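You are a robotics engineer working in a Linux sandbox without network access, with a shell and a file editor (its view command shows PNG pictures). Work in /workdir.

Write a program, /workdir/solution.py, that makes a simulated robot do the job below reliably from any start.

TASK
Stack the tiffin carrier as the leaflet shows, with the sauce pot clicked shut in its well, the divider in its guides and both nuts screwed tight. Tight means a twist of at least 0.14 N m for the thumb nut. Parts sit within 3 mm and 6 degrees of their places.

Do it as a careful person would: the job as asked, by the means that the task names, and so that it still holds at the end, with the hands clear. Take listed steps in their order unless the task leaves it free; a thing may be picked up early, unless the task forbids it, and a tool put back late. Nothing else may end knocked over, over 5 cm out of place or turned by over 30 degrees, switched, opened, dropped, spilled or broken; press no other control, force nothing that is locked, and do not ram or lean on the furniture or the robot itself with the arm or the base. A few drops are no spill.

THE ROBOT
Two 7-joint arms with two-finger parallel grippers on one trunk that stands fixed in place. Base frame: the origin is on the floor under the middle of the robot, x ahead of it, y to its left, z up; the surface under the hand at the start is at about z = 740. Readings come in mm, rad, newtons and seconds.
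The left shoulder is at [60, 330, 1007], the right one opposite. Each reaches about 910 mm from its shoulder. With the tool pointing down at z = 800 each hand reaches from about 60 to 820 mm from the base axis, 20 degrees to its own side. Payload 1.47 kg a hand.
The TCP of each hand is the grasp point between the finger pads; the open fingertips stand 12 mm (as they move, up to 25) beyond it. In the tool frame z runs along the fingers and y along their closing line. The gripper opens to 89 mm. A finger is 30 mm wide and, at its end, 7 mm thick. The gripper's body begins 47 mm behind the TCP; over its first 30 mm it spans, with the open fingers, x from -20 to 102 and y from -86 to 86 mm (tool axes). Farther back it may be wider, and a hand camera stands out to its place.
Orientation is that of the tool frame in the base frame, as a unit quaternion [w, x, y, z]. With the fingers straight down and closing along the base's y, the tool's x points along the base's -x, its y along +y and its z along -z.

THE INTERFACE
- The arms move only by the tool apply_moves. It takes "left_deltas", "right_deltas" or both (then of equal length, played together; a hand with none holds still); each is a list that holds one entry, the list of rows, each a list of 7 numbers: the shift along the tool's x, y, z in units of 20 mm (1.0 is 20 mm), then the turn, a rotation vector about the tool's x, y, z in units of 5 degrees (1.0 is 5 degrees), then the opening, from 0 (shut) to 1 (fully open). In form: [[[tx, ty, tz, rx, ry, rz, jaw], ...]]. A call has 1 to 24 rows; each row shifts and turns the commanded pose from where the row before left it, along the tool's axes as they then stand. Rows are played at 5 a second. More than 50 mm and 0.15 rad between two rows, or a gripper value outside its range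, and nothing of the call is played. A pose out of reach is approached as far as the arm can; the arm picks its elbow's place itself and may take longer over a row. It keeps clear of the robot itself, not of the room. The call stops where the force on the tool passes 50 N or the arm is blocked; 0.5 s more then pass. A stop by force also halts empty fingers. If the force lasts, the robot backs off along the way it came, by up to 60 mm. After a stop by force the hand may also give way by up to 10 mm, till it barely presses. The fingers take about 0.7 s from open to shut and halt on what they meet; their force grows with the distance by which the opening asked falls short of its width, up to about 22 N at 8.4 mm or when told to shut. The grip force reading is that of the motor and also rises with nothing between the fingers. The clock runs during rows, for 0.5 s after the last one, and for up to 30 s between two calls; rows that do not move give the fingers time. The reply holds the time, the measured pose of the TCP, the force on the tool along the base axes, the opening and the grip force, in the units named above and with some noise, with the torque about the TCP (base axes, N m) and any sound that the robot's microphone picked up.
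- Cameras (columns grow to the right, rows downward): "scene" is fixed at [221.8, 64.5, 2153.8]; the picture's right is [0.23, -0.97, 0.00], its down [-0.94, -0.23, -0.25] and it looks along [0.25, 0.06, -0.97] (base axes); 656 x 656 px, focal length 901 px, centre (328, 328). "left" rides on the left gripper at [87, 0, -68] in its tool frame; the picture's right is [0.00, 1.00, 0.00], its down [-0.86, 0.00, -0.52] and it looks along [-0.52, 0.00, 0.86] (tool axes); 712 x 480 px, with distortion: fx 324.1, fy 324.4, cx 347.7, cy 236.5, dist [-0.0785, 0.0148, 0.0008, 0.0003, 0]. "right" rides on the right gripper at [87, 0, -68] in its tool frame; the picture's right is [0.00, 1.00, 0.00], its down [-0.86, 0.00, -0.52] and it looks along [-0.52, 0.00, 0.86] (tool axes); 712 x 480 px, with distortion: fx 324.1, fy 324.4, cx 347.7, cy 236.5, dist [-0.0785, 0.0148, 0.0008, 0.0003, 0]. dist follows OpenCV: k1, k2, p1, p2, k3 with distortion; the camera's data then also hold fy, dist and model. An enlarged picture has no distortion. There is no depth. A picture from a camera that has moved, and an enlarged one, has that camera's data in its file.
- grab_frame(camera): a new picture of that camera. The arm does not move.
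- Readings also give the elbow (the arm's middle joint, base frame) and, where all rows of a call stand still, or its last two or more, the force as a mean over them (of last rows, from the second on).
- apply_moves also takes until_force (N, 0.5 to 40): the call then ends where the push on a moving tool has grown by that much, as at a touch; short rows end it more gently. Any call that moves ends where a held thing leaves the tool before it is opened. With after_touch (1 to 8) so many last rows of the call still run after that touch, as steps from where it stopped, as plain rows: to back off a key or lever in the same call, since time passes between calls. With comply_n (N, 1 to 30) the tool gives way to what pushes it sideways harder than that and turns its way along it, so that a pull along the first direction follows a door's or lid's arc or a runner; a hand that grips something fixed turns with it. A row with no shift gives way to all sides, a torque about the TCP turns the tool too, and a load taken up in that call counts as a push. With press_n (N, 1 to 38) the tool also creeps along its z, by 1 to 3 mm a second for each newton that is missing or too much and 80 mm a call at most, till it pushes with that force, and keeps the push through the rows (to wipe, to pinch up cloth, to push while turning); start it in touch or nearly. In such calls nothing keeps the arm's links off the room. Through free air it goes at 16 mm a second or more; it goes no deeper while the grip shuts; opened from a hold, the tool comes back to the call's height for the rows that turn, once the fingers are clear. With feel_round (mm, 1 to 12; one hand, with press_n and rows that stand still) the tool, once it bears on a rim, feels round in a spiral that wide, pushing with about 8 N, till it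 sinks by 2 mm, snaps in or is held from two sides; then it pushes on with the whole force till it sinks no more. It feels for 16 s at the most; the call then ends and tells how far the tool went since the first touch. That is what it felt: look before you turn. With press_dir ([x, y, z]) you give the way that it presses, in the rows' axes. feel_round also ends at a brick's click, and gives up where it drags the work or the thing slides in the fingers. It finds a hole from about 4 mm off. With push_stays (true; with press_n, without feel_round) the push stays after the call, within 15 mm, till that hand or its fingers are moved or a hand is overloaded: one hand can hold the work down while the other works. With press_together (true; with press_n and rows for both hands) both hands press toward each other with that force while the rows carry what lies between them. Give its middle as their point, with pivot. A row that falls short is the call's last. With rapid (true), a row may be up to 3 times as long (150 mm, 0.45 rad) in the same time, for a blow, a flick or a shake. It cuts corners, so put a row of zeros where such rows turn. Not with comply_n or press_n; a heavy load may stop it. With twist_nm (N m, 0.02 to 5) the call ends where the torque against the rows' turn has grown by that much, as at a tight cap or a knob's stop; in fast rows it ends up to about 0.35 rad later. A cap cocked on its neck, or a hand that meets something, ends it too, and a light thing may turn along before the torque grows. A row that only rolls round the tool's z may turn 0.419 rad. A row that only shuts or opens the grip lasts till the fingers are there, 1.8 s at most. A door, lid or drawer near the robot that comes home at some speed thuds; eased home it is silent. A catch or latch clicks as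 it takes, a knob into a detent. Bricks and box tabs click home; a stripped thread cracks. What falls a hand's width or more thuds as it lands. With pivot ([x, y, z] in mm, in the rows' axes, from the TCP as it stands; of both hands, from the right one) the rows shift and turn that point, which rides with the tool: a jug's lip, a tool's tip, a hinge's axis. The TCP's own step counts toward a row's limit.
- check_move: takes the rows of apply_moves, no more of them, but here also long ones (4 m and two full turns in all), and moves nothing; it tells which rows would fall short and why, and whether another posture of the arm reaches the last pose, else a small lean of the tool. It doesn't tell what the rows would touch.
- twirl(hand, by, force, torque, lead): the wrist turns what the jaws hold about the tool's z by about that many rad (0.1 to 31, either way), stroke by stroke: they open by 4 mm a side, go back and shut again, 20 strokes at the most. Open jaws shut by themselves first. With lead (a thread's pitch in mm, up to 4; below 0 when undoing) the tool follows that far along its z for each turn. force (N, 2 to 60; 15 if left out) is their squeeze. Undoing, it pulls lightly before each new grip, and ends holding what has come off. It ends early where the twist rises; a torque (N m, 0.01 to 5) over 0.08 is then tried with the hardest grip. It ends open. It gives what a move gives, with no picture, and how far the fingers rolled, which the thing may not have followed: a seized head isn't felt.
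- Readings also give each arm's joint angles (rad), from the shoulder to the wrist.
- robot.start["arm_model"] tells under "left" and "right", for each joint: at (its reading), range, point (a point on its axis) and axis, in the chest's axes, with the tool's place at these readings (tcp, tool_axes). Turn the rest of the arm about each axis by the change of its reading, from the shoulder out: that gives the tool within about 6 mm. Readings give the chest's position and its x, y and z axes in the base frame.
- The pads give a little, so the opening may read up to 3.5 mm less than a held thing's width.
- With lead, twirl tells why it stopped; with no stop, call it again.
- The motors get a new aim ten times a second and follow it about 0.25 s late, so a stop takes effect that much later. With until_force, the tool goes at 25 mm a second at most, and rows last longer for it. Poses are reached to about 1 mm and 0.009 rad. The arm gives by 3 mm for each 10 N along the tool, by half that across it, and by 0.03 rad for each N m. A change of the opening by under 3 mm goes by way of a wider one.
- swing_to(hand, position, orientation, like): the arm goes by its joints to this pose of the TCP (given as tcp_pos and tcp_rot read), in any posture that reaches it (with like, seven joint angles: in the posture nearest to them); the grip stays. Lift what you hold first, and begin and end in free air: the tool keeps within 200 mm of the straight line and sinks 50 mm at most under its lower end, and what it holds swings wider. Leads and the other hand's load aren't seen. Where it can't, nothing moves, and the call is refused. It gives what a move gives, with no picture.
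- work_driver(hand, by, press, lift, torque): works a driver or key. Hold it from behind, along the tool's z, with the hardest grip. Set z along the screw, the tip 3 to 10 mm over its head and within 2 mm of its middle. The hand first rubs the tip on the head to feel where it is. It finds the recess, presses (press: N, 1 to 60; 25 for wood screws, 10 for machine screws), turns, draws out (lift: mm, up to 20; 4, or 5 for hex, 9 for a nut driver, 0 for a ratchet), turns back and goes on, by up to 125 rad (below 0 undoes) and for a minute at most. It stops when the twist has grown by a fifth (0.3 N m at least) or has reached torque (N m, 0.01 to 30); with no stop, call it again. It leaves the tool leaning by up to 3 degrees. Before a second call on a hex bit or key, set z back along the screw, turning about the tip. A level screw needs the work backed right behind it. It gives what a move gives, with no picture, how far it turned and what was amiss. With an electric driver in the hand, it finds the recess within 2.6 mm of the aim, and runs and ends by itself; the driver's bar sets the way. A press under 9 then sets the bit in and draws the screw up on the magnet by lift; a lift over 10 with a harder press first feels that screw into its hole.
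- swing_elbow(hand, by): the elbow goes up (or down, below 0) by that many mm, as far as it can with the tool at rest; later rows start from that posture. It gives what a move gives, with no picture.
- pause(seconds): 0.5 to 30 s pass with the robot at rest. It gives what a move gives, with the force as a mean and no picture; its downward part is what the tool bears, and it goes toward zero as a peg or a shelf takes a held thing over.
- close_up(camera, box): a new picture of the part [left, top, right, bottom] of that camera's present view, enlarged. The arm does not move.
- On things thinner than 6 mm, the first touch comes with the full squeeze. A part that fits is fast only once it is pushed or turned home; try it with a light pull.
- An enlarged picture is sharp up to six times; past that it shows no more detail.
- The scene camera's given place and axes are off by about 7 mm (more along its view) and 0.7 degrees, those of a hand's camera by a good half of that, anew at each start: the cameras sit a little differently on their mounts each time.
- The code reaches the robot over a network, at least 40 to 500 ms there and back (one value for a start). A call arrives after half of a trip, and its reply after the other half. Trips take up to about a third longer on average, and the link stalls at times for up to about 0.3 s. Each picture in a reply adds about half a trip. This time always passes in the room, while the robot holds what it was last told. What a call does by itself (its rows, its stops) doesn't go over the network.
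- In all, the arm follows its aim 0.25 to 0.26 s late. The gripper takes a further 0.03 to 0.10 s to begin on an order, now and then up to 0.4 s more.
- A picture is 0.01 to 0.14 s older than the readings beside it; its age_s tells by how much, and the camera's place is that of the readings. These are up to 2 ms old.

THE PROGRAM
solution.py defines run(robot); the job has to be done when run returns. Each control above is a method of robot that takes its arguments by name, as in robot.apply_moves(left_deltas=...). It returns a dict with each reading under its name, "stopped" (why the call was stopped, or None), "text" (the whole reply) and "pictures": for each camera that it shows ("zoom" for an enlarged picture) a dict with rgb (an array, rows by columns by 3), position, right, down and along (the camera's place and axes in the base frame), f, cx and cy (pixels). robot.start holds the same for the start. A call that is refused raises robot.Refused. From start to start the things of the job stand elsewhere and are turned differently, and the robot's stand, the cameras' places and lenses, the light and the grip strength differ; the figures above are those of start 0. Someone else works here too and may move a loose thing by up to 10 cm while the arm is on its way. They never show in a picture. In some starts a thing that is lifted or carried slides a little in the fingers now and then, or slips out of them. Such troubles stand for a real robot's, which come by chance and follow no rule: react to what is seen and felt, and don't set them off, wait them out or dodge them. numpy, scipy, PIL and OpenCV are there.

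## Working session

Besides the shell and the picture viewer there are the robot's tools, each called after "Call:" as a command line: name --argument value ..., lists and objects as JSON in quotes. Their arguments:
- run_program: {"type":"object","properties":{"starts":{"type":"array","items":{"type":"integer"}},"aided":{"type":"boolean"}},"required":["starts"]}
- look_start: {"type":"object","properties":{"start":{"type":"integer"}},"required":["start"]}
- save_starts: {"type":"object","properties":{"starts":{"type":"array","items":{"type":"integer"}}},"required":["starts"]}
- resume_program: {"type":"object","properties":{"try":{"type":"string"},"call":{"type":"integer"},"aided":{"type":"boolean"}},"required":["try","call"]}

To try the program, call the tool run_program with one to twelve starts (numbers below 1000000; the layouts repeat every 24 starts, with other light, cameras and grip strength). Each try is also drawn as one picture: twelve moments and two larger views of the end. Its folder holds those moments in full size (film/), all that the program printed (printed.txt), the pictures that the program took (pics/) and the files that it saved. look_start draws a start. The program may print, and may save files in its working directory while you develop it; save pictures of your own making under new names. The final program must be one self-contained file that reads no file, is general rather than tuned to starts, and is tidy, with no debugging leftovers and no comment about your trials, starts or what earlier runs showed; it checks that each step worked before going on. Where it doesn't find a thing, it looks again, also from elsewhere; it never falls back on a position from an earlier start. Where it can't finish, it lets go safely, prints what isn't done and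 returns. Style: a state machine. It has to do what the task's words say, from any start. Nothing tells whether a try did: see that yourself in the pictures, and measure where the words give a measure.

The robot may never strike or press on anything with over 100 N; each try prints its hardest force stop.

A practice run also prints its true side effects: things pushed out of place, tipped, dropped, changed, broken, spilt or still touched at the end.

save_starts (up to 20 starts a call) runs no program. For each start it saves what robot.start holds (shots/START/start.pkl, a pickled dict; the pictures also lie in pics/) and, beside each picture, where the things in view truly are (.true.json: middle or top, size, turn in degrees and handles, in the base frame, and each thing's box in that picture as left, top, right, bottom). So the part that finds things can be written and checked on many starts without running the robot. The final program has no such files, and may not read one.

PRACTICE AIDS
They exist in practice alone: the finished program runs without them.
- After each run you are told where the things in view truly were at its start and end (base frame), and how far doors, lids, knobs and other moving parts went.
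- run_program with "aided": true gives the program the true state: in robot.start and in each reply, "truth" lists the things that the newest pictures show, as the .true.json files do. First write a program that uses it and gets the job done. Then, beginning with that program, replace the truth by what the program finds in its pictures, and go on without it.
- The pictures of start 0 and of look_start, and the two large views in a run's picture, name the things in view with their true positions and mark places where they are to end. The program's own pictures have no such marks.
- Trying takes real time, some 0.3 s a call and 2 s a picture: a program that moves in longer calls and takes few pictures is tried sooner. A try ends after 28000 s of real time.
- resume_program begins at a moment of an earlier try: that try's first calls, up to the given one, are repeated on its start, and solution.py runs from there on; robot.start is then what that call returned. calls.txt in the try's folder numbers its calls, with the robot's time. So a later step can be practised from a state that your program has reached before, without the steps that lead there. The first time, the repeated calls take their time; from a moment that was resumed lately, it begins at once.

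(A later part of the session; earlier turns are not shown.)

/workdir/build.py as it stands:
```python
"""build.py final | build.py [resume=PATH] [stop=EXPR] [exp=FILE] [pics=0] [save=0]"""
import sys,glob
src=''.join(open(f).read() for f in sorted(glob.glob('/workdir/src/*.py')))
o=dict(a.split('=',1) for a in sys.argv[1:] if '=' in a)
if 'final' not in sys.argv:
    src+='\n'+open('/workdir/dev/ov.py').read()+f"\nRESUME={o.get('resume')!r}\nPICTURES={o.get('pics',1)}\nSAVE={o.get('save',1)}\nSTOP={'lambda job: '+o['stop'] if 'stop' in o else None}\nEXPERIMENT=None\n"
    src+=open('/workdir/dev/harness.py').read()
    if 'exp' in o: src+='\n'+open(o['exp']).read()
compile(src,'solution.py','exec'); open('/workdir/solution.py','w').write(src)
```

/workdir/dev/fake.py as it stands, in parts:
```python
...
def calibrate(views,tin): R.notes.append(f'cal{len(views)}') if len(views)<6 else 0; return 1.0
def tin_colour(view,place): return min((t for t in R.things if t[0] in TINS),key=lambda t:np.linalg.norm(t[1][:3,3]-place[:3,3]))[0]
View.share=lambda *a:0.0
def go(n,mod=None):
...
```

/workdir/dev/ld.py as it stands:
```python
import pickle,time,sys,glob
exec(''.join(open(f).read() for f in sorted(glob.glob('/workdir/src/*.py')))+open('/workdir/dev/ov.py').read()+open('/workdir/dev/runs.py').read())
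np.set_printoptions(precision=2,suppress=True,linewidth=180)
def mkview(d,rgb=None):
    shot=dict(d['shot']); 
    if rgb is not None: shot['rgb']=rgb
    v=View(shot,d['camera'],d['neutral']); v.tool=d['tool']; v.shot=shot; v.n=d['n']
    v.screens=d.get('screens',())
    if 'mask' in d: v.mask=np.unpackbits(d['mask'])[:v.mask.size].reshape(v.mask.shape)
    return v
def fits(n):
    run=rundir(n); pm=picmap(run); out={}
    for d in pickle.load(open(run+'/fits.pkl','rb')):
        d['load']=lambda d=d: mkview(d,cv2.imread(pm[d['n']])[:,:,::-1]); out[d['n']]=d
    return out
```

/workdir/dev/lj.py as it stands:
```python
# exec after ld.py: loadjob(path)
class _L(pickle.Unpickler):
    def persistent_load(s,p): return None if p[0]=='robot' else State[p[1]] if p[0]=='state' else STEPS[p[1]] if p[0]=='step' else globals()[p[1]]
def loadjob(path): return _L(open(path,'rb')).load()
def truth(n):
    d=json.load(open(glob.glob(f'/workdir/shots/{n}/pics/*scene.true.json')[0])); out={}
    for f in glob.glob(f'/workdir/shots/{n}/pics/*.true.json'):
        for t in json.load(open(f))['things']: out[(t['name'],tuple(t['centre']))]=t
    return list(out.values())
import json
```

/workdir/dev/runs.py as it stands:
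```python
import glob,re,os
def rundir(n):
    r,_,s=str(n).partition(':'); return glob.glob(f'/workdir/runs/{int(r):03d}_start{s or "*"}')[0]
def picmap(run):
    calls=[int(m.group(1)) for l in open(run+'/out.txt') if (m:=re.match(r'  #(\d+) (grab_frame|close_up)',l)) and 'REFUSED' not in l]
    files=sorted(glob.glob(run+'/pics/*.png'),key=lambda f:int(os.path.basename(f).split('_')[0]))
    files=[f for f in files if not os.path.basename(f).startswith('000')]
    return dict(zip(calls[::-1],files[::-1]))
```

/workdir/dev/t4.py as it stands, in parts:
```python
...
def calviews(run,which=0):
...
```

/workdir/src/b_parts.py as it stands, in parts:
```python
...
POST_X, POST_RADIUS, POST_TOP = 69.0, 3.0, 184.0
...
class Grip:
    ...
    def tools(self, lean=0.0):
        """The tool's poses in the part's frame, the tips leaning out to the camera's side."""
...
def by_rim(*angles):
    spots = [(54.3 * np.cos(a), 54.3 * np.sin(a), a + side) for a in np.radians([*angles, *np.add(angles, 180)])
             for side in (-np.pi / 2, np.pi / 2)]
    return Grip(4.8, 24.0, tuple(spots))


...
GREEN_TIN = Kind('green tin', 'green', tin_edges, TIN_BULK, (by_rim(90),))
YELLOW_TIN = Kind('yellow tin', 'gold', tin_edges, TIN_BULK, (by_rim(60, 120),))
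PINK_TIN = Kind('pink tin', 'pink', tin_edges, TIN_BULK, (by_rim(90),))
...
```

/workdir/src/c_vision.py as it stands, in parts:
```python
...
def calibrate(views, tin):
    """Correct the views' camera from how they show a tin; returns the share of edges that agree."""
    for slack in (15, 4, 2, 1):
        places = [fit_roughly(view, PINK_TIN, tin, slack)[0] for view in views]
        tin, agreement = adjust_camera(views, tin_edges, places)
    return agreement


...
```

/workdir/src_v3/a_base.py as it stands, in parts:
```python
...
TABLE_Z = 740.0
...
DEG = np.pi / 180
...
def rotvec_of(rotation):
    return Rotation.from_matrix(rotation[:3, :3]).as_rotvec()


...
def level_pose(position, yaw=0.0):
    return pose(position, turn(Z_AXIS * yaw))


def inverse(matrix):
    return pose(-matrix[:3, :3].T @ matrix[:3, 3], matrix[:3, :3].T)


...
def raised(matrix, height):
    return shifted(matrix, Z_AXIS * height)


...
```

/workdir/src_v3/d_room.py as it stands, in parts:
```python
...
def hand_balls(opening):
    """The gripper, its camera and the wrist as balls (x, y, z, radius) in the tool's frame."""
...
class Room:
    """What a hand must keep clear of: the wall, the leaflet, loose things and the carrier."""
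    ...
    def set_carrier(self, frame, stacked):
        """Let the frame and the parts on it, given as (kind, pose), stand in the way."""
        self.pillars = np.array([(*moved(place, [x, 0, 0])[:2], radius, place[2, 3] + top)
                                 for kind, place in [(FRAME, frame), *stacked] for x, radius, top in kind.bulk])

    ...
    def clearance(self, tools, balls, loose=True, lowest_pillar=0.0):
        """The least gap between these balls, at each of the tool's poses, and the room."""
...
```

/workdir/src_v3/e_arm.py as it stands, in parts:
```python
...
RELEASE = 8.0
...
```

```bash
cd /workdir; sed -i 's/^def tin_colour(view,place): /def tin_colour(view,place,least=0): /; s/^View.share=lambda \*a:0.0/View.share=lambda *a:0.0\ndef clarity(*a): return 1.0/' dev/fake.py
cat > dev/t14.py <<'EOF'
exec(open('dev/ld.py').read())
room=Room(); fr=level_pose([600,100,TABLE_Z]); room.set_carrier(fr,[])
for ang in (55,60,63,66,70,90):
    g=by_rim(ang,180-ang); seat=raised(fr,49); out=[]
    for t in g.tools():
        tool=seat@t; way=[raised(tool,h) for h in np.linspace(0,150,40)]
        out.append(round(room.clearance(way,hand_balls(4.8+RELEASE),loose=False,lowest_pillar=TABLE_Z+POST_TOP-1),1))
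    print(ang,out)
EOF
python3 dev/t14.py; (python3 dev/fake.py 0 3 6 9 12 15 18 21 > /tmp/f0 & python3 dev/fake.py 1 4 7 10 13 16 19 22 > /tmp/f1; wait); cat /tmp/f0 /tmp/f1
```

```text
55 [10.5, -3.2, -3.2, 10.5, 10.5, -3.2, -3.2, 10.5]
60 [13.8, 2.2, 2.2, 13.8, 13.8, 2.2, 2.2, 13.8]
63 [15.5, 5.6, 5.6, 15.5, 15.5, 5.6, 5.6, 15.5]
66 [17.1, 8.9, 8.9, 17.1, 17.1, 8.9, 8.9, 17.1]
70 [19.0, 13.4, 13.4, 19.0, 19.0, 13.4, 13.4, 19.0]
90 [35.3, 35.3, 35.3, 35.3, 35.3, 35.3, 35.3, 35.3]
0 done 10 t1299 calls 489 pics 140 cpu 27 sauce pot:l20Rg13 lid:r10Rg37 handle:r10Rg27
3 done 10 t1255 calls 464 pics 135 cpu 22 lid:r0Rg67 handle:r30Rg26
6 done 10 t1253 calls 465 pics 135 cpu 22 lid:r10Rg49 handle:r30Rg42
9 done 10 t1327 calls 495 pics 141 cpu 21 stopper:r0Rg36 divider:l2s2g30 lid:r10Rg35 handle:r30Rg91
12 done 10 t1247 calls 462 pics 135 cpu 28 divider:l12s12g26 lid:r0Rg42 handle:r50Rg63
15 done 10 t1253 calls 464 pics 135 cpu 26 divider:l20g22 handle:r0Rg18 nut:l10Rg5
18 done 10 t1171 calls 430 pics 129 cpu 25 divider:l10g23 handle:r20Rg73
21 done 10 t1288 calls 487 pics 141 cpu 22 divider:l2s2g44 lid:r10Rg53 handle:r0Rg91 nut:l40Rg14
1 done 10 t1238 calls 461 pics 135 cpu 21 divider:l10g6 lid:l20Rg41 handle:r20Rg38 nut:l0g8
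4 done 10 t1242 calls 462 pics 135 cpu 22 handle:r10Rg25 nut:l20Rg14
7 done 10 t1238 calls 459 pics 134 cpu 25 stopper:l10Rg25 divider:l30g7 handle:r20Rg27
10 done 10 t1202 calls 437 pics 129 cpu 18 divider:l20s2g11 handle:r30Rg43
13 done 10 t1252 calls 465 pics 135 cpu 19 handle:r10Rg75 nut:l20Rg30
16 done 10 t1248 calls 463 pics 135 cpu 18 divider:l30s2g17 lid:r0Rg25 handle:r10Rg27
19 done 10 t1300 calls 490 pics 141 cpu 29 lid:l10Rg46 handle:r20Rg29 nut:l20Rg5
22 done 10 t1226 calls 458 pics 135 cpu 23 handle:r0Rg21 nut:l10Rg4
```

```bash
cd /workdir; cat > dev/t15.py <<'EOF'
__name__='x'
exec(open('dev/t4.py').read())
for r in sys.argv[1:]:
    run=rundir(r); n=open(run+'/out.txt').read().count('\n CAL')
    for w in range(min(n,2)):
        try:
            vs,tin=calviews(run,w); m0=inverse(vs[0].tool)@vs[0].camera; t=time.time(); ag=calibrate(vs,tin); d=inverse(m0)@inverse(vs[0].tool)@vs[0].camera
            print(r,w,len(vs),round(ag,2),d[:3,3],rotvec_of(d)/DEG,round(time.time()-t),[l for l in open(run+'/out.txt') if l.startswith(' CAL')][w].strip())
        except Exception as e: print(r,w,'X',e)
EOF
(python3 dev/t15.py 15:13 15:1 15:3 15:4 15:6 > /tmp/c0 & python3 dev/t15.py 15:9 15:7 15:8 15:14 15:17 > /tmp/c1; wait); cat /tmp/c0 /tmp/c1
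```

```text
15:13 0 8 0.96 [-1.63 -1.44  6.89] [-0.14 -0.29 -0.14] 18 CAL 8 views agree 0.70 shift [-1.22 -1.13  3.44] turn [-0.08 -0.54 -0.07] scale 0.9952
15:13 1 8 0.95 [-1.86 -0.84  6.25] [-0.03 -0.23 -0.1 ] 15 CAL 8 views agree 0.69 shift [-1.86 -1.17  2.9 ] turn [-0.11 -0.42 -0.54] scale 0.9940
15:1 0 8 0.99 [ 4.42 -2.75  0.64] [-0.2   0.08 -0.12] 13 CAL 8 views agree 0.98 shift [ 4.29 -2.64  0.38] turn [-0.19  0.13  0.21] scale 0.9998
15:1 1 8 0.99 [-4.78  5.13 -3.7 ] [ 0.39 -0.25  0.06] 16 CAL 8 views agree 0.97 shift [-6.46  4.6  -3.54] turn [ 0.33 -0.08  0.41] scale 0.9964
15:3 0 8 0.97 [4.34 1.29 0.77] [-0.68 -0.29 -0.14] 15 CAL 8 views agree 0.98 shift [ 3.77  0.89 -0.07] turn [-0.63 -0.2  -0.49] scale 1.0001
15:3 1 8 0.96 [-4.65 -0.7   3.18] [-0.11  0.37  1.02] 15 CAL 8 views agree 0.97 shift [-4.98 -1.15  2.23] turn [0.   0.4  0.22] scale 1.0000
15:4 0 8 0.99 [-3.12 -1.13 -0.29] [ 0.21 -0.03 -0.06] 16 CAL 8 views agree 0.99 shift [-3.4  -0.73  0.7 ] turn [0.24 0.12 0.19] scale 0.9994
15:4 1 8 0.97 [ 0.17 -0.9   5.35] [ 0.12 -0.31 -0.02] 15 CAL 8 views agree 0.98 shift [ 0.69 -0.63  5.31] turn [ 0.03 -0.27 -0.21] scale 1.0011
15:6 0 8 0.99 [ 4.5   0.52 -1.95] [ 0.24  0.27 -0.21] 15 CAL 8 views agree 1.00 shift [ 3.86  0.75 -1.1 ] turn [ 0.21  0.44 -0.5 ] scale 0.9992
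15:6 1 8 0.95 [-1.18  2.97 -1.06] [-0.33  0.01  0.11] 15 CAL 8 views agree 0.94 shift [ 0.52  3.34 -0.6 ] turn [-0.4   0.   -0.33] scale 0.9985
15:9 0 8 0.98 [-0.08  2.92 10.75] [-0.13  0.04 -0.01] 16 CAL 8 views agree 0.68 shift [0.61 3.79 4.56] turn [-0.04 -0.08 -0.98] scale 0.9994
15:9 1 8 0.98 [ 0.01  3.12 10.68] [-0.11  0.02  0.12] 16 CAL 8 views agree 0.66 shift [0.58 3.9  5.39] turn [-0.04 -0.03 -1.63] scale 0.9996
15:7 0 7 1.0 [ 0.23 -2.01  0.37] [-0.44  0.12  0.59] 12 CAL 7 views agree 0.99 shift [-0.09 -2.07 -0.07] turn [-0.32  0.03  0.08] scale 1.0003
15:7 1 8 0.99 [0.34 2.31 3.26] [0.31 0.08 0.39] 17 CAL 8 views agree 0.98 shift [-0.47  2.65  2.97] turn [ 0.48 -0.15  0.86] scale 1.0006
15:8 0 8 0.97 [-2.22  4.99 -3.11] [-0.21  0.43 -0.17] 15 CAL 8 views agree 0.94 shift [-2.11  5.69 -2.23] turn [-0.22  0.39  0.44] scale 0.9969
15:8 1 8 0.96 [3.06 3.55 6.84] [-0.26 -0.09 -0.8 ] 15 CAL 8 views agree 0.93 shift [4.79 5.08 7.57] turn [-0.23 -0.2   0.03] scale 1.0009
15:14 0 8 0.99 [-0.15 -4.57  2.44] [ 0.04  0.04 -0.33] 17 CAL 8 views agree 0.99 shift [-0.6  -4.9   2.35] turn [ 0.08  0.01 -0.73] scale 0.9993
15:14 1 8 0.98 [-3.03  0.1   5.17] [-0.22  0.18  0.41] 15 CAL 8 views agree 0.94 shift [-3.96  0.86  5.26] turn [-0.19  0.14  0.27] scale 0.9998
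15:17 0 8 0.99 [ 2.35  1.67 -0.55] [-0.12 -0.17 -0.16] 14 CAL 8 views agree 0.96 shift [ 1.73  1.48 -0.87] turn [-0.18 -0.12 -0.75] scale 1.0013
15:17 1 8 0.98 [ 0.22 -0.33 -7.38] [ 0.33  0.16 -0.22] 17 CAL 8 views agree 0.82 shift [-0.51  0.1  -5.44] turn [ 0.34  0.1  -0.36] scale 0.9955
```

```bash
cd /workdir; sed -i 's/by_rim(60, 120)/by_rim(62, 118)/' src/b_parts.py; python3 build.py; df -h /workdir | tail -1; du -sh runs
```

```text
/dev/vda        252G  6.1G   76G   8% /
4.6G	runs
```

Call:
run_program --starts '[8,18,19,20,21,22,23,28,33,34,37,40]'

```text
start 8: the program ran to its end; ended at 1364 s after 702 calls; force stops 0; side effects: none; picture: runs/016_start8/film.png
truly, at the start (base frame, mm): tiffin frame middle [634.0, 153.0, 832.0], turned -93.0 degrees; green tiffin tin middle [583.0, 382.0, 762.0], turned -82.0 degrees; yellow tiffin tin middle [755.0, 386.0, 762.0], turned -5.0 degrees; pink tiffin tin middle [520.0, -119.0, 762.0], turned 95.0 degrees; divider middle [755.0, 126.0, 761.0], turned -75.0 degrees; sauce pot middle [497.0, 188.0, 752.0], turned -116.0 degrees; tiffin lid middle [702.0, -34.0, 752.0], turned 81.0 degrees; tiffin handle middle [869.0, -212.0, 761.0], turned -8.0 degrees; sauce pot stopper middle [492.0, 95.0, 747.0], turned 28.0 degrees; thumb nut middle [411.0, 176.0, 748.0], turned -103.0 degrees; thumb nut middle [451.0, 36.0, 748.0], turned -10.0 degrees; pink hood middle [560.0, -255.0, 763.0], turned -90.0 degrees; divider holder middle [755.0, 126.0, 748.0], turned -75.0 degrees; teal hood middle [645.0, -255.0, 763.0], turned -90.0 degrees
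truly, at the end (base frame, mm): tiffin frame middle [633.0, 153.0, 832.0], turned -95.0 degrees; green tiffin tin middle [633.0, 153.0, 770.0], turned 85.0 degrees; yellow tiffin tin middle [633.0, 154.0, 811.0], turned -94.0 degrees; pink tiffin tin middle [634.0, 152.0, 852.0], turned 85.0 degrees; tiffin lid middle [634.0, 152.0, 883.0], turned 97.0 degrees; tiffin handle middle [633.0, 152.0, 916.0], turned 85.0 degrees; thumb nut middle [638.0, 222.0, 908.0], turned -107.0 degrees; thumb nut middle [627.0, 85.0, 908.0], turned -17.0 degrees; pink baby bottle middle [560.0, -425.0, 796.0], turned -90.0 degrees; pink collar middle [560.0, -340.0, 749.0], turned -90.0 degrees
fingers
align the left hand was stopped: stopped in row 8 (left hand): the held thing left the tool; the commanded pose is now the measured one
!! slid lid ALIGN [-0.1  0.2  2.7] [ 0.4  0.2 -0. ]
!! slid handle ALIGN [-0.6  0.   4.9] [ 0.2  0.5 -0.1]
!! slid nut ALIGN [0.1 0.1 1.5] [ 0.2 -1.   0. ]

start 18: the program ran to its end; ended at 1135 s after 601 calls; force stops 0; side effects: none; picture: runs/016_start18/film.png
truly, at the start (base frame, mm): tiffin frame middle [615.0, 145.0, 832.0], turned -95.0 degrees; green tiffin tin middle [479.0, 372.0, 762.0], turned -180.0 degrees; yellow tiffin tin middle [711.0, 351.0, 762.0], turned -59.0 degrees; pink tiffin tin middle [427.0, -136.0, 762.0], turned 18.0 degrees; divider middle [756.0, 171.0, 761.0], turned -81.0 degrees; sauce pot middle [508.0, -19.0, 752.0], turned -90.0 degrees; tiffin lid middle [622.0, -30.0, 752.0], turned -90.0 degrees; tiffin handle middle [809.0, -133.0, 761.0], turned 2.0 degrees; sauce pot stopper middle [499.0, 177.0, 747.0], turned -122.0 degrees; thumb nut middle [386.0, 147.0, 748.0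], turned 37.0 degrees; thumb nut middle [450.0, 234.0, 748.0], turned -81.0 degrees; pink hood middle [560.0, -255.0, 763.0], turned -90.0 degrees; teal hood middle [645.0, -255.0, 763.0], turned -90.0 degrees; divider holder middle [756.0, 171.0, 748.0], turned -81.0 degrees
truly, at the end (base frame, mm): tiffin frame middle [615.0, 145.0, 832.0], turned -96.0 degrees; green tiffin tin middle [616.0, 145.0, 770.0], turned 84.0 degrees; yellow tiffin tin middle [616.0, 145.0, 811.0], turned -96.0 degrees; pink tiffin tin middle [616.0, 145.0, 852.0], turned 84.0 degrees; tiffin lid middle [616.0, 144.0, 883.0], turned -85.0 degrees; tiffin handle middle [616.0, 144.0, 916.0], turned 84.0 degrees; thumb nut middle [622.0, 213.0, 908.0], turned 43.0 degrees; thumb nut middle [608.0, 76.0, 908.0], turned -110.0 degrees; pink baby bottle middle [560.0, -425.0, 796.0], turned -90.0 degrees; pink collar middle [560.0, -340.0, 749.0], turned -90.0 degrees
!! slid pink tin ENTER [-0.1  0.2  0.4] [ 0.4  0.2 -0.1]
!! slid lid ENTER [ 0.2 -0.   3. ] [-0.1 -0.6 -0. ]

start 19: the program ran to its end; ended at 1314 s after 687 calls; force stops 0; side effects: none; picture: runs/016_start19/film.png
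truly, at the start (base frame, mm): tiffin frame middle [613.0, 256.0, 832.0], turned -88.0 degrees; green tiffin tin middle [403.0, 377.0, 762.0], turned -136.0 degrees; yellow tiffin tin middle [746.0, 465.0, 762.0], turned -8.0 degrees; pink tiffin tin middle [571.0, 37.0, 762.0], turned -83.0 degrees; divider middle [755.0, 250.0, 761.0], turned -114.0 degrees; sauce pot middle [405.0, 220.0, 752.0], turned 159.0 degrees; tiffin lid middle [729.0, 56.0, 752.0], turned 86.0 degrees; tiffin handle middle [785.0, -63.0, 761.0], turned 8.0 degrees; sauce pot stopper middle [584.0, 418.0, 747.0], turned -175.0 degrees; thumb nut middle [751.0, 331.0, 748.0], turned 62.0 degrees; thumb nut middle [512.0, 241.0, 748.0], turned -142.0 degrees; pink hood middle [560.0, -155.0, 763.0], turned -90.0 degrees; teal hood middle [645.0, -155.0, 763.0], turned -90.0 degrees; pink collar middle [560.0, -240.0, 749.0], turned -90.0 degrees; yellow hood middle [730.0, -155.0, 763.0], turned -90.0 degrees; teal collar middle [645.0, -240.0, 749.0], turned -90.0 degrees
truly, at the end (base frame, mm): tiffin frame middle [612.0, 256.0, 832.0], turned -88.0 degrees; green tiffin tin middle [613.0, 256.0, 770.0], turned -88.0 degrees; yellow tiffin tin middle [613.0, 255.0, 811.0], turned 92.0 degrees; pink tiffin tin middle [613.0, 256.0, 852.0], turned 92.0 degrees; tiffin lid middle [613.0, 256.0, 883.0], turned 102.0 degrees; tiffin handle middle [613.0, 255.0, 916.0], turned 92.0 degrees; thumb nut middle [615.0, 187.0, 908.0], turned -12.0 degrees; thumb nut middle [610.0, 325.0, 908.0], turned -3.0 degrees; blue powder pot middle [560.0, -630.0, 761.0], turned -90.0 degrees
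!! slid green tin ENTER [ 0.4  0.1 -0.2] [ 0.6 -0.1  0.2]

start 20: the program ran to its end; ended at 1325 s after 629 calls; force stops 0; side effects: none; picture: runs/016_start20/film.png
truly, at the start (base frame, mm): tiffin frame middle [645.0, 115.0, 832.0], turned -94.0 degrees; green tiffin tin middle [508.0, 417.0, 762.0], turned -55.0 degrees; yellow tiffin tin middle [746.0, 357.0, 762.0], turned -63.0 degrees; pink tiffin tin middle [609.0, -71.0, 762.0], turned -14.0 degrees; divider middle [755.0, 138.0, 761.0], turned -77.0 degrees; sauce pot middle [576.0, 277.0, 752.0], turned -15.0 degrees; tiffin lid middle [777.0, -51.0, 752.0], turned 90.0 degrees; tiffin handle middle [669.0, -188.0, 761.0], turned 4.0 degrees; sauce pot stopper middle [416.0, 19.0, 747.0], turned 29.0 degrees; thumb nut middle [447.0, 158.0, 748.0], turned -45.0 degrees; thumb nut middle [479.0, 216.0, 748.0], turned 21.0 degrees; pink hood middle [560.0, -255.0, 763.0], turned -90.0 degrees; teal hood middle [645.0, -255.0, 763.0], turned -90.0 degrees; pink collar middle [560.0, -340.0, 749.0], turned -90.0 degrees; yellow hood middle [730.0, -255.0, 763.0], turned -90.0 degrees; teal collar middle [645.0, -340.0, 749.0], turned -90.0 degrees
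truly, at the end (base frame, mm): tiffin frame middle [644.0, 115.0, 832.0], turned -95.0 degrees; green tiffin tin middle [644.0, 114.0, 770.0], turned -95.0 degrees; yellow tiffin tin middle [644.0, 116.0, 811.0], turned -95.0 degrees; pink tiffin tin middle [643.0, 115.0, 852.0], turned -95.0 degrees; tiffin lid middle [643.0, 115.0, 883.0], turned 100.0 degrees; tiffin handle middle [645.0, 114.0, 916.0], turned -95.0 degrees; thumb nut middle [650.0, 184.0, 908.0], turned -48.0 degrees; thumb nut middle [638.0, 46.0, 908.0], turned 1.0 degrees; pink baby bottle middle [560.0, -425.0, 796.0], turned -90.0 degrees; pink collar middle [560.0, -340.0, 749.0], turned -90.0 degrees
!! slid green tin ALIGN [-1.5  0.   3.6] [-0.2  0.5 -1. ]
!! slid sauce pot ALIGN [ 0.   0.  -0.8] [ 0.  0. -0.]
!! slid stopper ENTER [-0.1  0.1  2.1] [ 0.4 -0.7  0. ]

start 21: the program ran to its end; ended at 1251 s after 703 calls; force stops 0; side effects: none; picture: runs/016_start21/film.png
truly, at the start (base frame, mm): tiffin frame middle [584.0, 133.0, 832.0], turned -89.0 degrees; green tiffin tin middle [563.0, 383.0, 762.0], turned -5.0 degrees; yellow tiffin tin middle [755.0, 371.0, 762.0], turned 83.0 degrees; pink tiffin tin middle [593.0, -68.0, 762.0], turned -99.0 degrees; divider middle [748.0, 111.0, 761.0], turned -114.0 degrees; sauce pot middle [480.0, 241.0, 752.0], turned -87.0 degrees; tiffin lid middle [751.0, -49.0, 752.0], turned 104.0 degrees; tiffin handle middle [730.0, -193.0, 761.0], turned -175.0 degrees; sauce pot stopper middle [369.0, 32.0, 747.0], turned -78.0 degrees; thumb nut middle [488.0, 118.0, 748.0], turned -131.0 degrees; thumb nut middle [720.0, 208.0, 748.0], turned -156.0 degrees; pink hood middle [560.0, -255.0, 763.0],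 turned -90.0 degrees
truly, at the end (base frame, mm): tiffin frame middle [585.0, 131.0, 832.0], turned -90.0 degrees; green tiffin tin middle [586.0, 132.0, 770.0], turned 90.0 degrees; yellow tiffin tin middle [585.0, 132.0, 811.0], turned 90.0 degrees; pink tiffin tin middle [585.0, 132.0, 852.0], turned -89.0 degrees; tiffin lid middle [586.0, 132.0, 883.0], turned 120.0 degrees; tiffin handle middle [586.0, 130.0, 916.0], turned 90.0 degrees; thumb nut middle [584.0, 200.0, 908.0], turned -83.0 degrees; thumb nut middle [585.0, 62.0, 908.0], turned -151.0 degrees; pink baby bottle middle [560.0, -425.0, 796.0], turned -90.0 degrees; pink collar middle [560.0, -340.0, 749.0], turned -90.0 degrees
pick the fingers closed to 0.0 mm on the green tin
!! slid pink tin ENTER [ 1.9 -0.   5.1] [-0.5 -0.2 -1.2]

start 22: the program ran to its end; ended at 1330 s after 702 calls; force stops 0; side effects: none; picture: runs/016_start22/film.png
truly, at the start (base frame, mm): tiffin frame middle [593.0, 159.0, 832.0], turned -89.0 degrees; green tiffin tin middle [538.0, 366.0, 762.0], turned 25.0 degrees; yellow tiffin tin middle [722.0, 378.0, 762.0], turned -88.0 degrees; pink tiffin tin middle [422.0, -118.0, 762.0], turned -166.0 degrees; divider middle [729.0, 235.0, 761.0], turned -110.0 degrees; sauce pot middle [411.0, 111.0, 752.0], turned 132.0 degrees; tiffin lid middle [636.0, -54.0, 752.0], turned 87.0 degrees; tiffin handle middle [636.0, -169.0, 761.0], turned -3.0 degrees; sauce pot stopper middle [490.0, 188.0, 747.0], turned -101.0 degrees; thumb nut middle [518.0, 40.0, 748.0], turned -10.0 degrees; thumb nut middle [691.0, 134.0, 748.0], turned -51.0 degrees; pink hood middle [560.0, -255.0, 763.0], turned -90.0 degrees; teal hood middle [645.0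, -255.0, 763.0], turned -90.0 degrees; divider holder middle [729.0, 235.0, 748.0], turned -110.0 degrees; pink collar middle [560.0, -340.0, 749.0], turned -90.0 degrees; yellow hood middle [730.0, -255.0, 763.0], turned -90.0 degrees
truly, at the end (base frame, mm): tiffin frame middle [592.0, 160.0, 832.0], turned -88.0 degrees; green tiffin tin middle [592.0, 159.0, 770.0], turned 92.0 degrees; yellow tiffin tin middle [592.0, 159.0, 811.0], turned -89.0 degrees; pink tiffin tin middle [593.0, 160.0, 852.0], turned -88.0 degrees; tiffin lid middle [593.0, 159.0, 883.0], turned 103.0 degrees; tiffin handle middle [592.0, 159.0, 916.0], turned 91.0 degrees; thumb nut middle [593.0, 91.0, 908.0], turned -9.0 degrees; thumb nut middle [590.0, 229.0, 908.0], turned 16.0 degrees; pink collar middle [560.0, -340.0, 749.0], turned -90.0 degrees
!! slid yellow tin ENTER [ 0.9 -0.1  2.9] [-0.6  0.1 -0.8]
!! slid pink tin ALIGN [ 1.7 -0.1  5.5] [ 0.6 -0.2  0.9]
set_down the right hand was stopped: stopped in row 9 (right hand): the held thing left the tool; the commanded pose is now the measured one

start 23: the program ran to its end; ended at 1487 s after 696 calls; force stops 0; side effects: none; picture: runs/016_start23/film.png
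truly, at the start (base frame, mm): tiffin frame middle [639.0, 145.0, 832.0], turned 92.0 degrees; green tiffin tin middle [515.0, 366.0, 762.0], turned -47.0 degrees; yellow tiffin tin middle [711.0, 359.0, 762.0], turned -91.0 degrees; pink tiffin tin middle [565.0, -56.0, 762.0], turned -87.0 degrees; divider middle [763.0, 167.0, 761.0], turned -65.0 degrees; sauce pot middle [474.0, 97.0, 752.0], turned -19.0 degrees; tiffin lid middle [717.0, -44.0, 752.0], turned -61.0 degrees; tiffin handle middle [721.0, -172.0, 761.0], turned 176.0 degrees; sauce pot stopper middle [417.0, 205.0, 747.0], turned -12.0 degrees; thumb nut middle [367.0, 93.0, 748.0], turned -33.0 degrees; thumb nut middle [529.0, 229.0, 748.0], turned -136.0 degrees; pink hood middle [560.0, -255.0, 763.0], turned -90.0 degrees
truly, at the end (base frame, mm): tiffin frame middle [645.0, 139.0, 832.0], turned 91.0 degrees; green tiffin tin middle [646.0, 140.0, 770.0], turned -89.0 degrees; yellow tiffin tin middle [646.0, 140.0, 811.0], turned -89.0 degrees; pink tiffin tin middle [646.0, 140.0, 852.0], turned -89.0 degrees; tiffin lid middle [646.0, 140.0, 883.0], turned -46.0 degrees; tiffin handle middle [645.0, 139.0, 916.0], turned 91.0 degrees; thumb nut middle [644.0, 208.0, 910.0], turned 164.0 degrees; thumb nut middle [646.0, 70.0, 908.0], turned -180.0 degrees; pink baby bottle middle [560.0, -425.0, 796.0], turned -90.0 degrees; pink collar middle [560.0, -340.0, 749.0], turned -90.0 degrees
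pick the lid is no longer where it was
screw the nut does not come tight
Not done: the nut

start 28: the program ran to its end; ended at 1449 s after 725 calls; force stops 0; side effects: none; picture: runs/016_start28/film.png
truly, at the start (base frame, mm): tiffin frame middle [637.0, 221.0, 832.0], turned -83.0 degrees; green tiffin tin middle [393.0, 430.0, 762.0], turned -4.0 degrees; yellow tiffin tin middle [716.0, 453.0, 762.0], turned 21.0 degrees; pink tiffin tin middle [527.0, -15.0, 762.0], turned -152.0 degrees; divider middle [756.0, 252.0, 761.0], turned -100.0 degrees; sauce pot middle [562.0, 381.0, 752.0], turned -90.0 degrees; tiffin lid middle [707.0, 38.0, 752.0], turned -102.0 degrees; tiffin handle middle [730.0, -65.0, 761.0], turned 1.0 degrees; sauce pot stopper middle [458.0, 292.0, 747.0], turned 138.0 degrees; thumb nut middle [484.0, 165.0, 748.0], turned -99.0 degrees; thumb nut middle [814.0, 238.0, 748.0], turned -26.0 degrees; pink hood middle [560.0, -155.0, 763.0], turned -90.0 degrees; teal hood middle [645.0, -155.0, 763.0], turned -90.0 degrees; pink collar middle [560.0, -240.0, 749.0], turned -90.0 degrees; yellow hood middle [730.0, -155.0, 763.0], turned -90.0 degrees; teal collar middle [645.0, -240.0, 749.0], turned -90.0 degrees
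truly, at the end (base frame, mm): tiffin frame middle [637.0, 220.0, 832.0], turned -84.0 degrees; green tiffin tin middle [638.0, 220.0, 770.0], turned -84.0 degrees; yellow tiffin tin middle [638.0, 221.0, 811.0], turned -84.0 degrees; pink tiffin tin middle [638.0, 221.0, 852.0], turned -84.0 degrees; tiffin lid middle [637.0, 220.0, 883.0], turned -81.0 degrees; tiffin handle middle [637.0, 219.0, 916.0], turned 96.0 degrees; thumb nut middle [629.0, 288.0, 908.0], turned -66.0 degrees; thumb nut middle [644.0, 151.0, 908.0], turned -70.0 degrees; pink baby bottle middle [560.0, -325.0, 796.0], turned -90.0 degrees; blue powder pot middle [560.0, -630.0, 761.0], turned -90.0 degrees
pick the yellow tin is no longer where it was

start 33: the program ran to its end; ended at 1668 s after 762 calls; force stops 0; side effects: none; picture: runs/016_start33/film.png
truly, at the start (base frame, mm): tiffin frame middle [576.0, 162.0, 832.0], turned 78.0 degrees; green tiffin tin middle [588.0, 355.0, 762.0], turned -95.0 degrees; yellow tiffin tin middle [759.0, 419.0, 762.0], turned -1.0 degrees; pink tiffin tin middle [518.0, -60.0, 762.0], turned 30.0 degrees; divider middle [762.0, 206.0, 761.0], turned -100.0 degrees; sauce pot middle [470.0, 388.0, 752.0], turned -57.0 degrees; tiffin lid middle [746.0, -54.0, 752.0], turned -94.0 degrees; tiffin handle middle [859.0, -190.0, 761.0], turned -19.0 degrees; sauce pot stopper middle [626.0, -188.0, 747.0], turned -66.0 degrees; thumb nut middle [455.0, 185.0, 748.0], turned 74.0 degrees; thumb nut middle [698.0, 270.0, 748.0], turned -40.0 degrees; pink hood middle [560.0, -255.0, 763.0], turned -90.0 degrees; teal hood middle [645.0, -255.0, 763.0], turned -90.0 degrees; pink collar middle [560.0, -340.0,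 749.0], turned -90.0 degrees; teal collar middle [645.0, -340.0, 749.0], turned -90.0 degrees; pink baby bottle middle [560.0, -425.0, 796.0], turned -90.0 degrees
truly, at the end (base frame, mm): tiffin frame middle [576.0, 163.0, 832.0], turned 77.0 degrees; green tiffin tin middle [578.0, 163.0, 770.0], turned -103.0 degrees; yellow tiffin tin middle [578.0, 164.0, 811.0], turned 77.0 degrees; pink tiffin tin middle [576.0, 164.0, 852.0], turned 76.0 degrees; tiffin lid middle [577.0, 164.0, 883.0], turned -74.0 degrees; tiffin handle middle [577.0, 162.0, 916.0], turned 77.0 degrees; thumb nut middle [592.0, 230.0, 908.0], turned 136.0 degrees; thumb nut middle [561.0, 96.0, 908.0], turned -67.0 degrees; pink baby bottle middle [560.0, -425.0, 796.0], turned -90.0 degrees; pink collar middle [560.0, -340.0, 749.0], turned -90.0 degrees
 0.3 -0.1  6.3] [-0.6 -0.3 -0.2]
align the left arm was stopped: stopped (left hand): the held thing left the tool; the commanded pose is now the measured one
set_down the right hand was stopped: stopped in row 8 (right hand): the held thing left the tool; the commanded pose is now the measured one

start 34: the program ran to its end; ended at 1353 s after 581 calls; force stops 0; side effects: none; picture: runs/016_start34/film.png
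truly, at the start (base frame, mm): tiffin frame middle [641.0, 170.0, 832.0], turned -85.0 degrees; green tiffin tin middle [583.0, 353.0, 762.0], turned -93.0 degrees; yellow tiffin tin middle [728.0, 381.0, 762.0], turned -82.0 degrees; pink tiffin tin middle [489.0, -77.0, 762.0], turned 121.0 degrees; divider middle [774.0, 170.0, 761.0], turned -90.0 degrees; sauce pot middle [381.0, 267.0, 752.0], turned -79.0 degrees; tiffin lid middle [680.0, -18.0, 752.0], turned -73.0 degrees; tiffin handle middle [848.0, -121.0, 761.0], turned 0.0 degrees; sauce pot stopper middle [508.0, 73.0, 747.0], turned 126.0 degrees; thumb nut middle [517.0, 165.0, 748.0], turned -122.0 degrees; thumb nut middle [389.0, 117.0, 748.0], turned 85.0 degrees; pink hood middle [560.0, -255.0, 763.0], turned -90.0 degrees; teal hood middle [645.0, -255.0, 763.0], turned -90.0 degrees
truly, at the end (base frame, mm): tiffin frame middle [641.0, 171.0, 832.0], turned -85.0 degrees; green tiffin tin middle [641.0, 171.0, 770.0], turned -85.0 degrees; yellow tiffin tin middle [641.0, 171.0, 811.0], turned -85.0 degrees; pink tiffin tin middle [642.0, 171.0, 852.0], turned 95.0 degrees; tiffin lid middle [641.0, 172.0, 883.0], turned -54.0 degrees; tiffin handle middle [642.0, 171.0, 916.0], turned -85.0 degrees; thumb nut middle [635.0, 240.0, 908.0], turned -72.0 degrees; thumb nut middle [647.0, 103.0, 908.0], turned 74.0 degrees; pink collar middle [560.0, -340.0, 749.0], turned -90.0 degrees

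start 37: the program ran to its end; ended at 309 s after 215 calls; force stops 0; side effects: none; picture: runs/016_start37/film.png
truly, at the start (base frame, mm): tiffin frame middle [572.0, 206.0, 832.0], turned 179.0 degrees; green tiffin tin middle [580.0, 434.0, 762.0], turned -93.0 degrees; yellow tiffin tin middle [758.0, 424.0, 762.0], turned 168.0 degrees; pink tiffin tin middle [386.0, 33.0, 762.0], turned 68.0 degrees; divider middle [743.0, 193.0, 761.0], turned -95.0 degrees; sauce pot middle [499.0, 311.0, 752.0], turned -53.0 degrees; tiffin lid middle [642.0, 47.0, 752.0], turned -80.0 degrees; tiffin handle middle [744.0, -93.0, 761.0], turned -4.0 degrees; sauce pot stopper middle [401.0, 264.0, 747.0], turned -51.0 degrees; thumb nut middle [792.0, 107.0, 748.0], turned 11.0 degrees; thumb nut middle [371.0, 343.0, 748.0], turned -2.0 degrees; pink hood middle [560.0, -155.0, 763.0], turned -90.0 degrees; teal hood middle [645.0, -155.0, 763.0], turned -90.0 degrees; pink collar middle [560.0, -240.0, 749.0], turned -90.0 degrees; yellow hood middle [730.0, -155.0, 763.0], turned -90.0 degrees; teal collar middle [645.0, -240.0, 749.0], turned -90.0 degrees
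truly, at the end (base frame, mm): tiffin frame middle [572.0, 206.0, 832.0], turned 179.0 degrees; green tiffin tin middle [580.0, 434.0, 762.0], turned -93.0 degrees; yellow tiffin tin middle [758.0, 424.0, 762.0], turned 168.0 degrees; pink tiffin tin middle [386.0, 33.0, 762.0], turned 68.0 degrees; divider middle [743.0, 193.0, 761.0], turned -95.0 degrees; sauce pot middle [499.0, 311.0, 752.0], turned -53.0 degrees; tiffin lid middle [642.0, 47.0, 752.0], turned -80.0 degrees; tiffin handle middle [744.0, -93.0, 761.0], turned -4.0 degrees; sauce pot stopper middle [401.0, 264.0, 747.0], turned -51.0 degrees; thumb nut middle [792.0, 107.0, 748.0], turned 11.0 degrees; thumb nut middle [371.0, 343.0, 748.0], turned -2.0 degrees; blue powder pot middle [560.0, -630.0, 761.0], turned -90.0 degrees
g moved
calibrate the right arm refused a move: it found no way there; nothing moved
Not done: the green tin
Not done: the sauce pot
Not done: the stopper
Not done: the yellow tin
Not done: the divider
Not done: the pink tin
Not done: the lid
Not done: the handle
Not done: the nut
Not done: the nut

start 40: the program ran to its end; ended at 1510 s after 812 calls; force stops 0; side effects: none; picture: runs/016_start40/film.png
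truly, at the start (base frame, mm): tiffin frame middle [644.0, 143.0, 832.0], turned -98.0 degrees; green tiffin tin middle [552.0, 363.0, 762.0], turned 79.0 degrees; yellow tiffin tin middle [741.0, 335.0, 762.0], turned -8.0 degrees; pink tiffin tin middle [451.0, -65.0, 762.0], turned -34.0 degrees; divider middle [772.0, 64.0, 761.0], turned -85.0 degrees; sauce pot middle [435.0, 313.0, 752.0], turned -40.0 degrees; tiffin lid middle [682.0, -71.0, 752.0], turned -8.0 degrees; tiffin handle middle [763.0, -164.0, 761.0], turned 2.0 degrees; sauce pot stopper middle [460.0, 94.0, 747.0], turned -53.0 degrees; thumb nut middle [528.0, 120.0, 748.0], turned 67.0 degrees; thumb nut middle [512.0, 211.0, 748.0], turned 112.0 degrees; pink hood middle [560.0, -255.0, 763.0], turned -90.0 degrees; teal hood middle [645.0, -255.0, 763.0], turned -90.0 degrees
truly, at the end (base frame, mm): tiffin frame middle [644.0, 143.0, 832.0], turned -96.0 degrees; green tiffin tin middle [645.0, 141.0, 770.0], turned -96.0 degrees; yellow tiffin tin middle [645.0, 141.0, 811.0], turned 84.0 degrees; pink tiffin tin middle [460.0, -62.0, 762.0], turned -33.0 degrees; divider middle [644.0, 142.0, 810.0], turned -6.0 degrees; tiffin lid middle [682.0, -71.0, 752.0], turned -8.0 degrees; tiffin handle middle [763.0, -164.0, 761.0], turned 2.0 degrees; thumb nut middle [528.0, 120.0, 748.0], turned 67.0 degrees; thumb nut middle [512.0, 211.0, 748.0], turned 112.0 degrees; pink baby bottle middle [560.0, -425.0, 796.0], turned -90.0 degrees; pink collar middle [560.0, -340.0, 749.0], turned -90.0 degrees
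the pink tin does not go down to its seat
!! slid pink tin ALIGN [-1.6 -0.2  5.3] [-0.1 -0.3  1.1]
seat the pink tin does not go down to its seat
!! slid pink tin GIVE_UP [0.2 0.1 2.2] [-0.7  0.2 -0.2]
Not done: the pink tin
Not done: the lid
Not done: the handle
Not done: the nut
Not done: the nut
```

```bash
cd /workdir; for s in $(ls -d runs/016_start*); do echo == $s; awk '/^  #[0-9]+/{n=$1} /^!!/{print n, $0}' $s/out.txt | cut -c1-150; grep -h -o 'heard[^|]*' $s/out.txt | sort | uniq -c | tr '\n' ';'; echo; done
```

```text
== runs/016_start18
#363 !! slid pink tin ENTER [-0.1  0.2  0.4] [ 0.4  0.2 -0.1]
#409 !! slid lid ENTER [ 0.2 -0.   3. ] [-0.1 -0.6 -0. ]
      1 heard: snap ;
== runs/016_start19
#140 !! slid green tin ENTER [ 0.4  0.1 -0.2] [ 0.6 -0.1  0.2]
      1 heard: snap ;
== runs/016_start20
#121 !! slid green tin ALIGN [-1.5  0.   3.6] [-0.2  0.5 -1. ]
#170 !! slid sauce pot ALIGN [ 0.   0.  -0.8] [ 0.  0. -0.]
#214 !! slid stopper ENTER [-0.1  0.1  2.1] [ 0.4 -0.7  0. ]
      1 heard: snap ;
== runs/016_start21
#121 !! TROUBLE state_pick the fingers closed to 0.0 mm on the green tin
#400 !! slid pink tin ENTER [ 1.9 -0.   5.1] [-0.5 -0.2 -1.2]
      1 heard: snap ;
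== runs/016_start22
#268 !! slid yellow tin ENTER [ 0.9 -0.1  2.9] [-0.6  0.1 -0.8]
#367 !! slid pink tin ALIGN [ 1.7 -0.1  5.5] [ 0.6 -0.2  0.9]
#452 !! TROUBLE state_set_down the right hand was stopped: stopped in row 9 (right hand): the held thing left the tool; the commanded pose is now the 
      1 heard: snap ;      1 heard: thud ;
== runs/016_start23
#456 !! TROUBLE state_pick the lid is no longer where it was
#690 !! TROUBLE state_screw the nut does not come tight
      1 heard: snap ;
== runs/016_start28
#315 !! TROUBLE state_pick the yellow tin is no longer where it was
      1 heard: snap ;
== runs/016_start33
#134 !! slid green tin ALIGN [1.  0.1 5.2] [ 0.3 -0.2  0.7]
#256 !! slid stopper ALIGN [-0.  -0.   5.1] [-0.2  0.4 -0. ]
#305 !! slid yellow tin ENTER [ 0.3 -0.1  6.3] [-0.6 -0.3 -0.2]
#398 !! TROUBLE state_align the left arm was stopped: stopped (left hand): the held thing left the tool; the commanded pose is now the measured one
#491 !! TROUBLE state_set_down the right hand was stopped: stopped in row 8 (right hand): the held thing left the tool; the commanded pose is now the 
      1 heard: snap ;      1 heard: thud;
== runs/016_start34
      1 heard: snap;
== runs/016_start37
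#73 !! TROUBLE state_calibrate the right arm refused a move: it found no way there; nothing moved
#91 !! TROUBLE state_calibrate the right arm refused a move: it found no way there; nothing moved
#109 !! TROUBLE state_calibrate the right arm refused a move: it found no way there; nothing moved
#127 !! TROUBLE state_calibrate the right arm refused a move: it found no way there; nothing moved
#144 !! TROUBLE state_calibrate the right arm refused a move: it found no way there; nothing moved
#161 !! TROUBLE state_calibrate the right arm refused a move: it found no way there; nothing moved
#178 !! TROUBLE state_calibrate the right arm refused a move: it found no way there; nothing moved
#195 !! TROUBLE state_calibrate the right arm refused a move: it found no way there; nothing moved
#212 !! TROUBLE state_calibrate the right arm refused a move: it found no way there; nothing moved

== runs/016_start40
#321 !! TROUBLE state_pick the divider does not sit in the fingers as planned
#406 !! slid pink tin ALIGN [-2.3 -0.4 13.6] [-0.4  0.2  1.8]
#411 !! slid pink tin ENTER [ 0.3 -0.3  0.3] [-0.8  0.2 -0.5]
#415 !! slid pink tin ENTER [ 1.   0.7 -1.3] [ 0.9 -1.7 -0.5]
#415 !! TROUBLE state_enter the pink tin does not find its way in
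#422 !! slid pink tin ALIGN [-1.1 -0.3  1.4] [-0.3  0.8  0.9]
#433 !! slid pink tin ENTER [ 1.6  0.4 -3.8] [ 0.8 -3.1 -0.4]
#433 !! TROUBLE state_enter the pink tin does not find its way in
#439 !! slid pink tin SET_DOWN [-0.2 -0.4  3.6] [-0.7  0.6  0.1]
#500 !! TROUBLE state_seat the pink tin does not go down to its seat
#533 !! TROUBLE state_seat the pink tin does not go down to its seat
#599 !! TROUBLE state_seat the pink tin does not go down to its seat
#632 !! TROUBLE state_seat the pink tin does not go down to its seat
#700 !! TROUBLE state_seat the pink tin does not go down to its seat
#733 !! TROUBLE state_seat the pink tin does not go down to its seat
#773 !! slid pink tin ALIGN [-1.6 -0.2  5.3] [-0.1 -0.3  1.1]
#800 !! TROUBLE state_seat the pink tin does not go down to its seat
#806 !! slid pink tin GIVE_UP [0.2 0.1 2.2] [-0.7  0.2 -0.2]
      1 heard: snap ;
== runs/016_start8
#276 !! slid yellow tin SEAT [0.  0.  3.2] [-0.2 -0.3  0. ]
#414 !! TROUBLE state_set_down the lid has left the fingers
#447 !! TROUBLE state_align the left hand was stopped: stopped in row 8 (left hand): the held thing left the tool; the commanded pose is now the measu
#484 !! slid lid ALIGN [-0.1  0.2  2.7] [ 0.4  0.2 -0. ]
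#558 !! slid handle ALIGN [-0.6  0.   4.9] [ 0.2  0.5 -0.1]
#601 !! slid nut ALIGN [0.1 0.1 1.5] [ 0.2 -1.   0. ]
      1 heard: snap ;      1 heard: thud;
```

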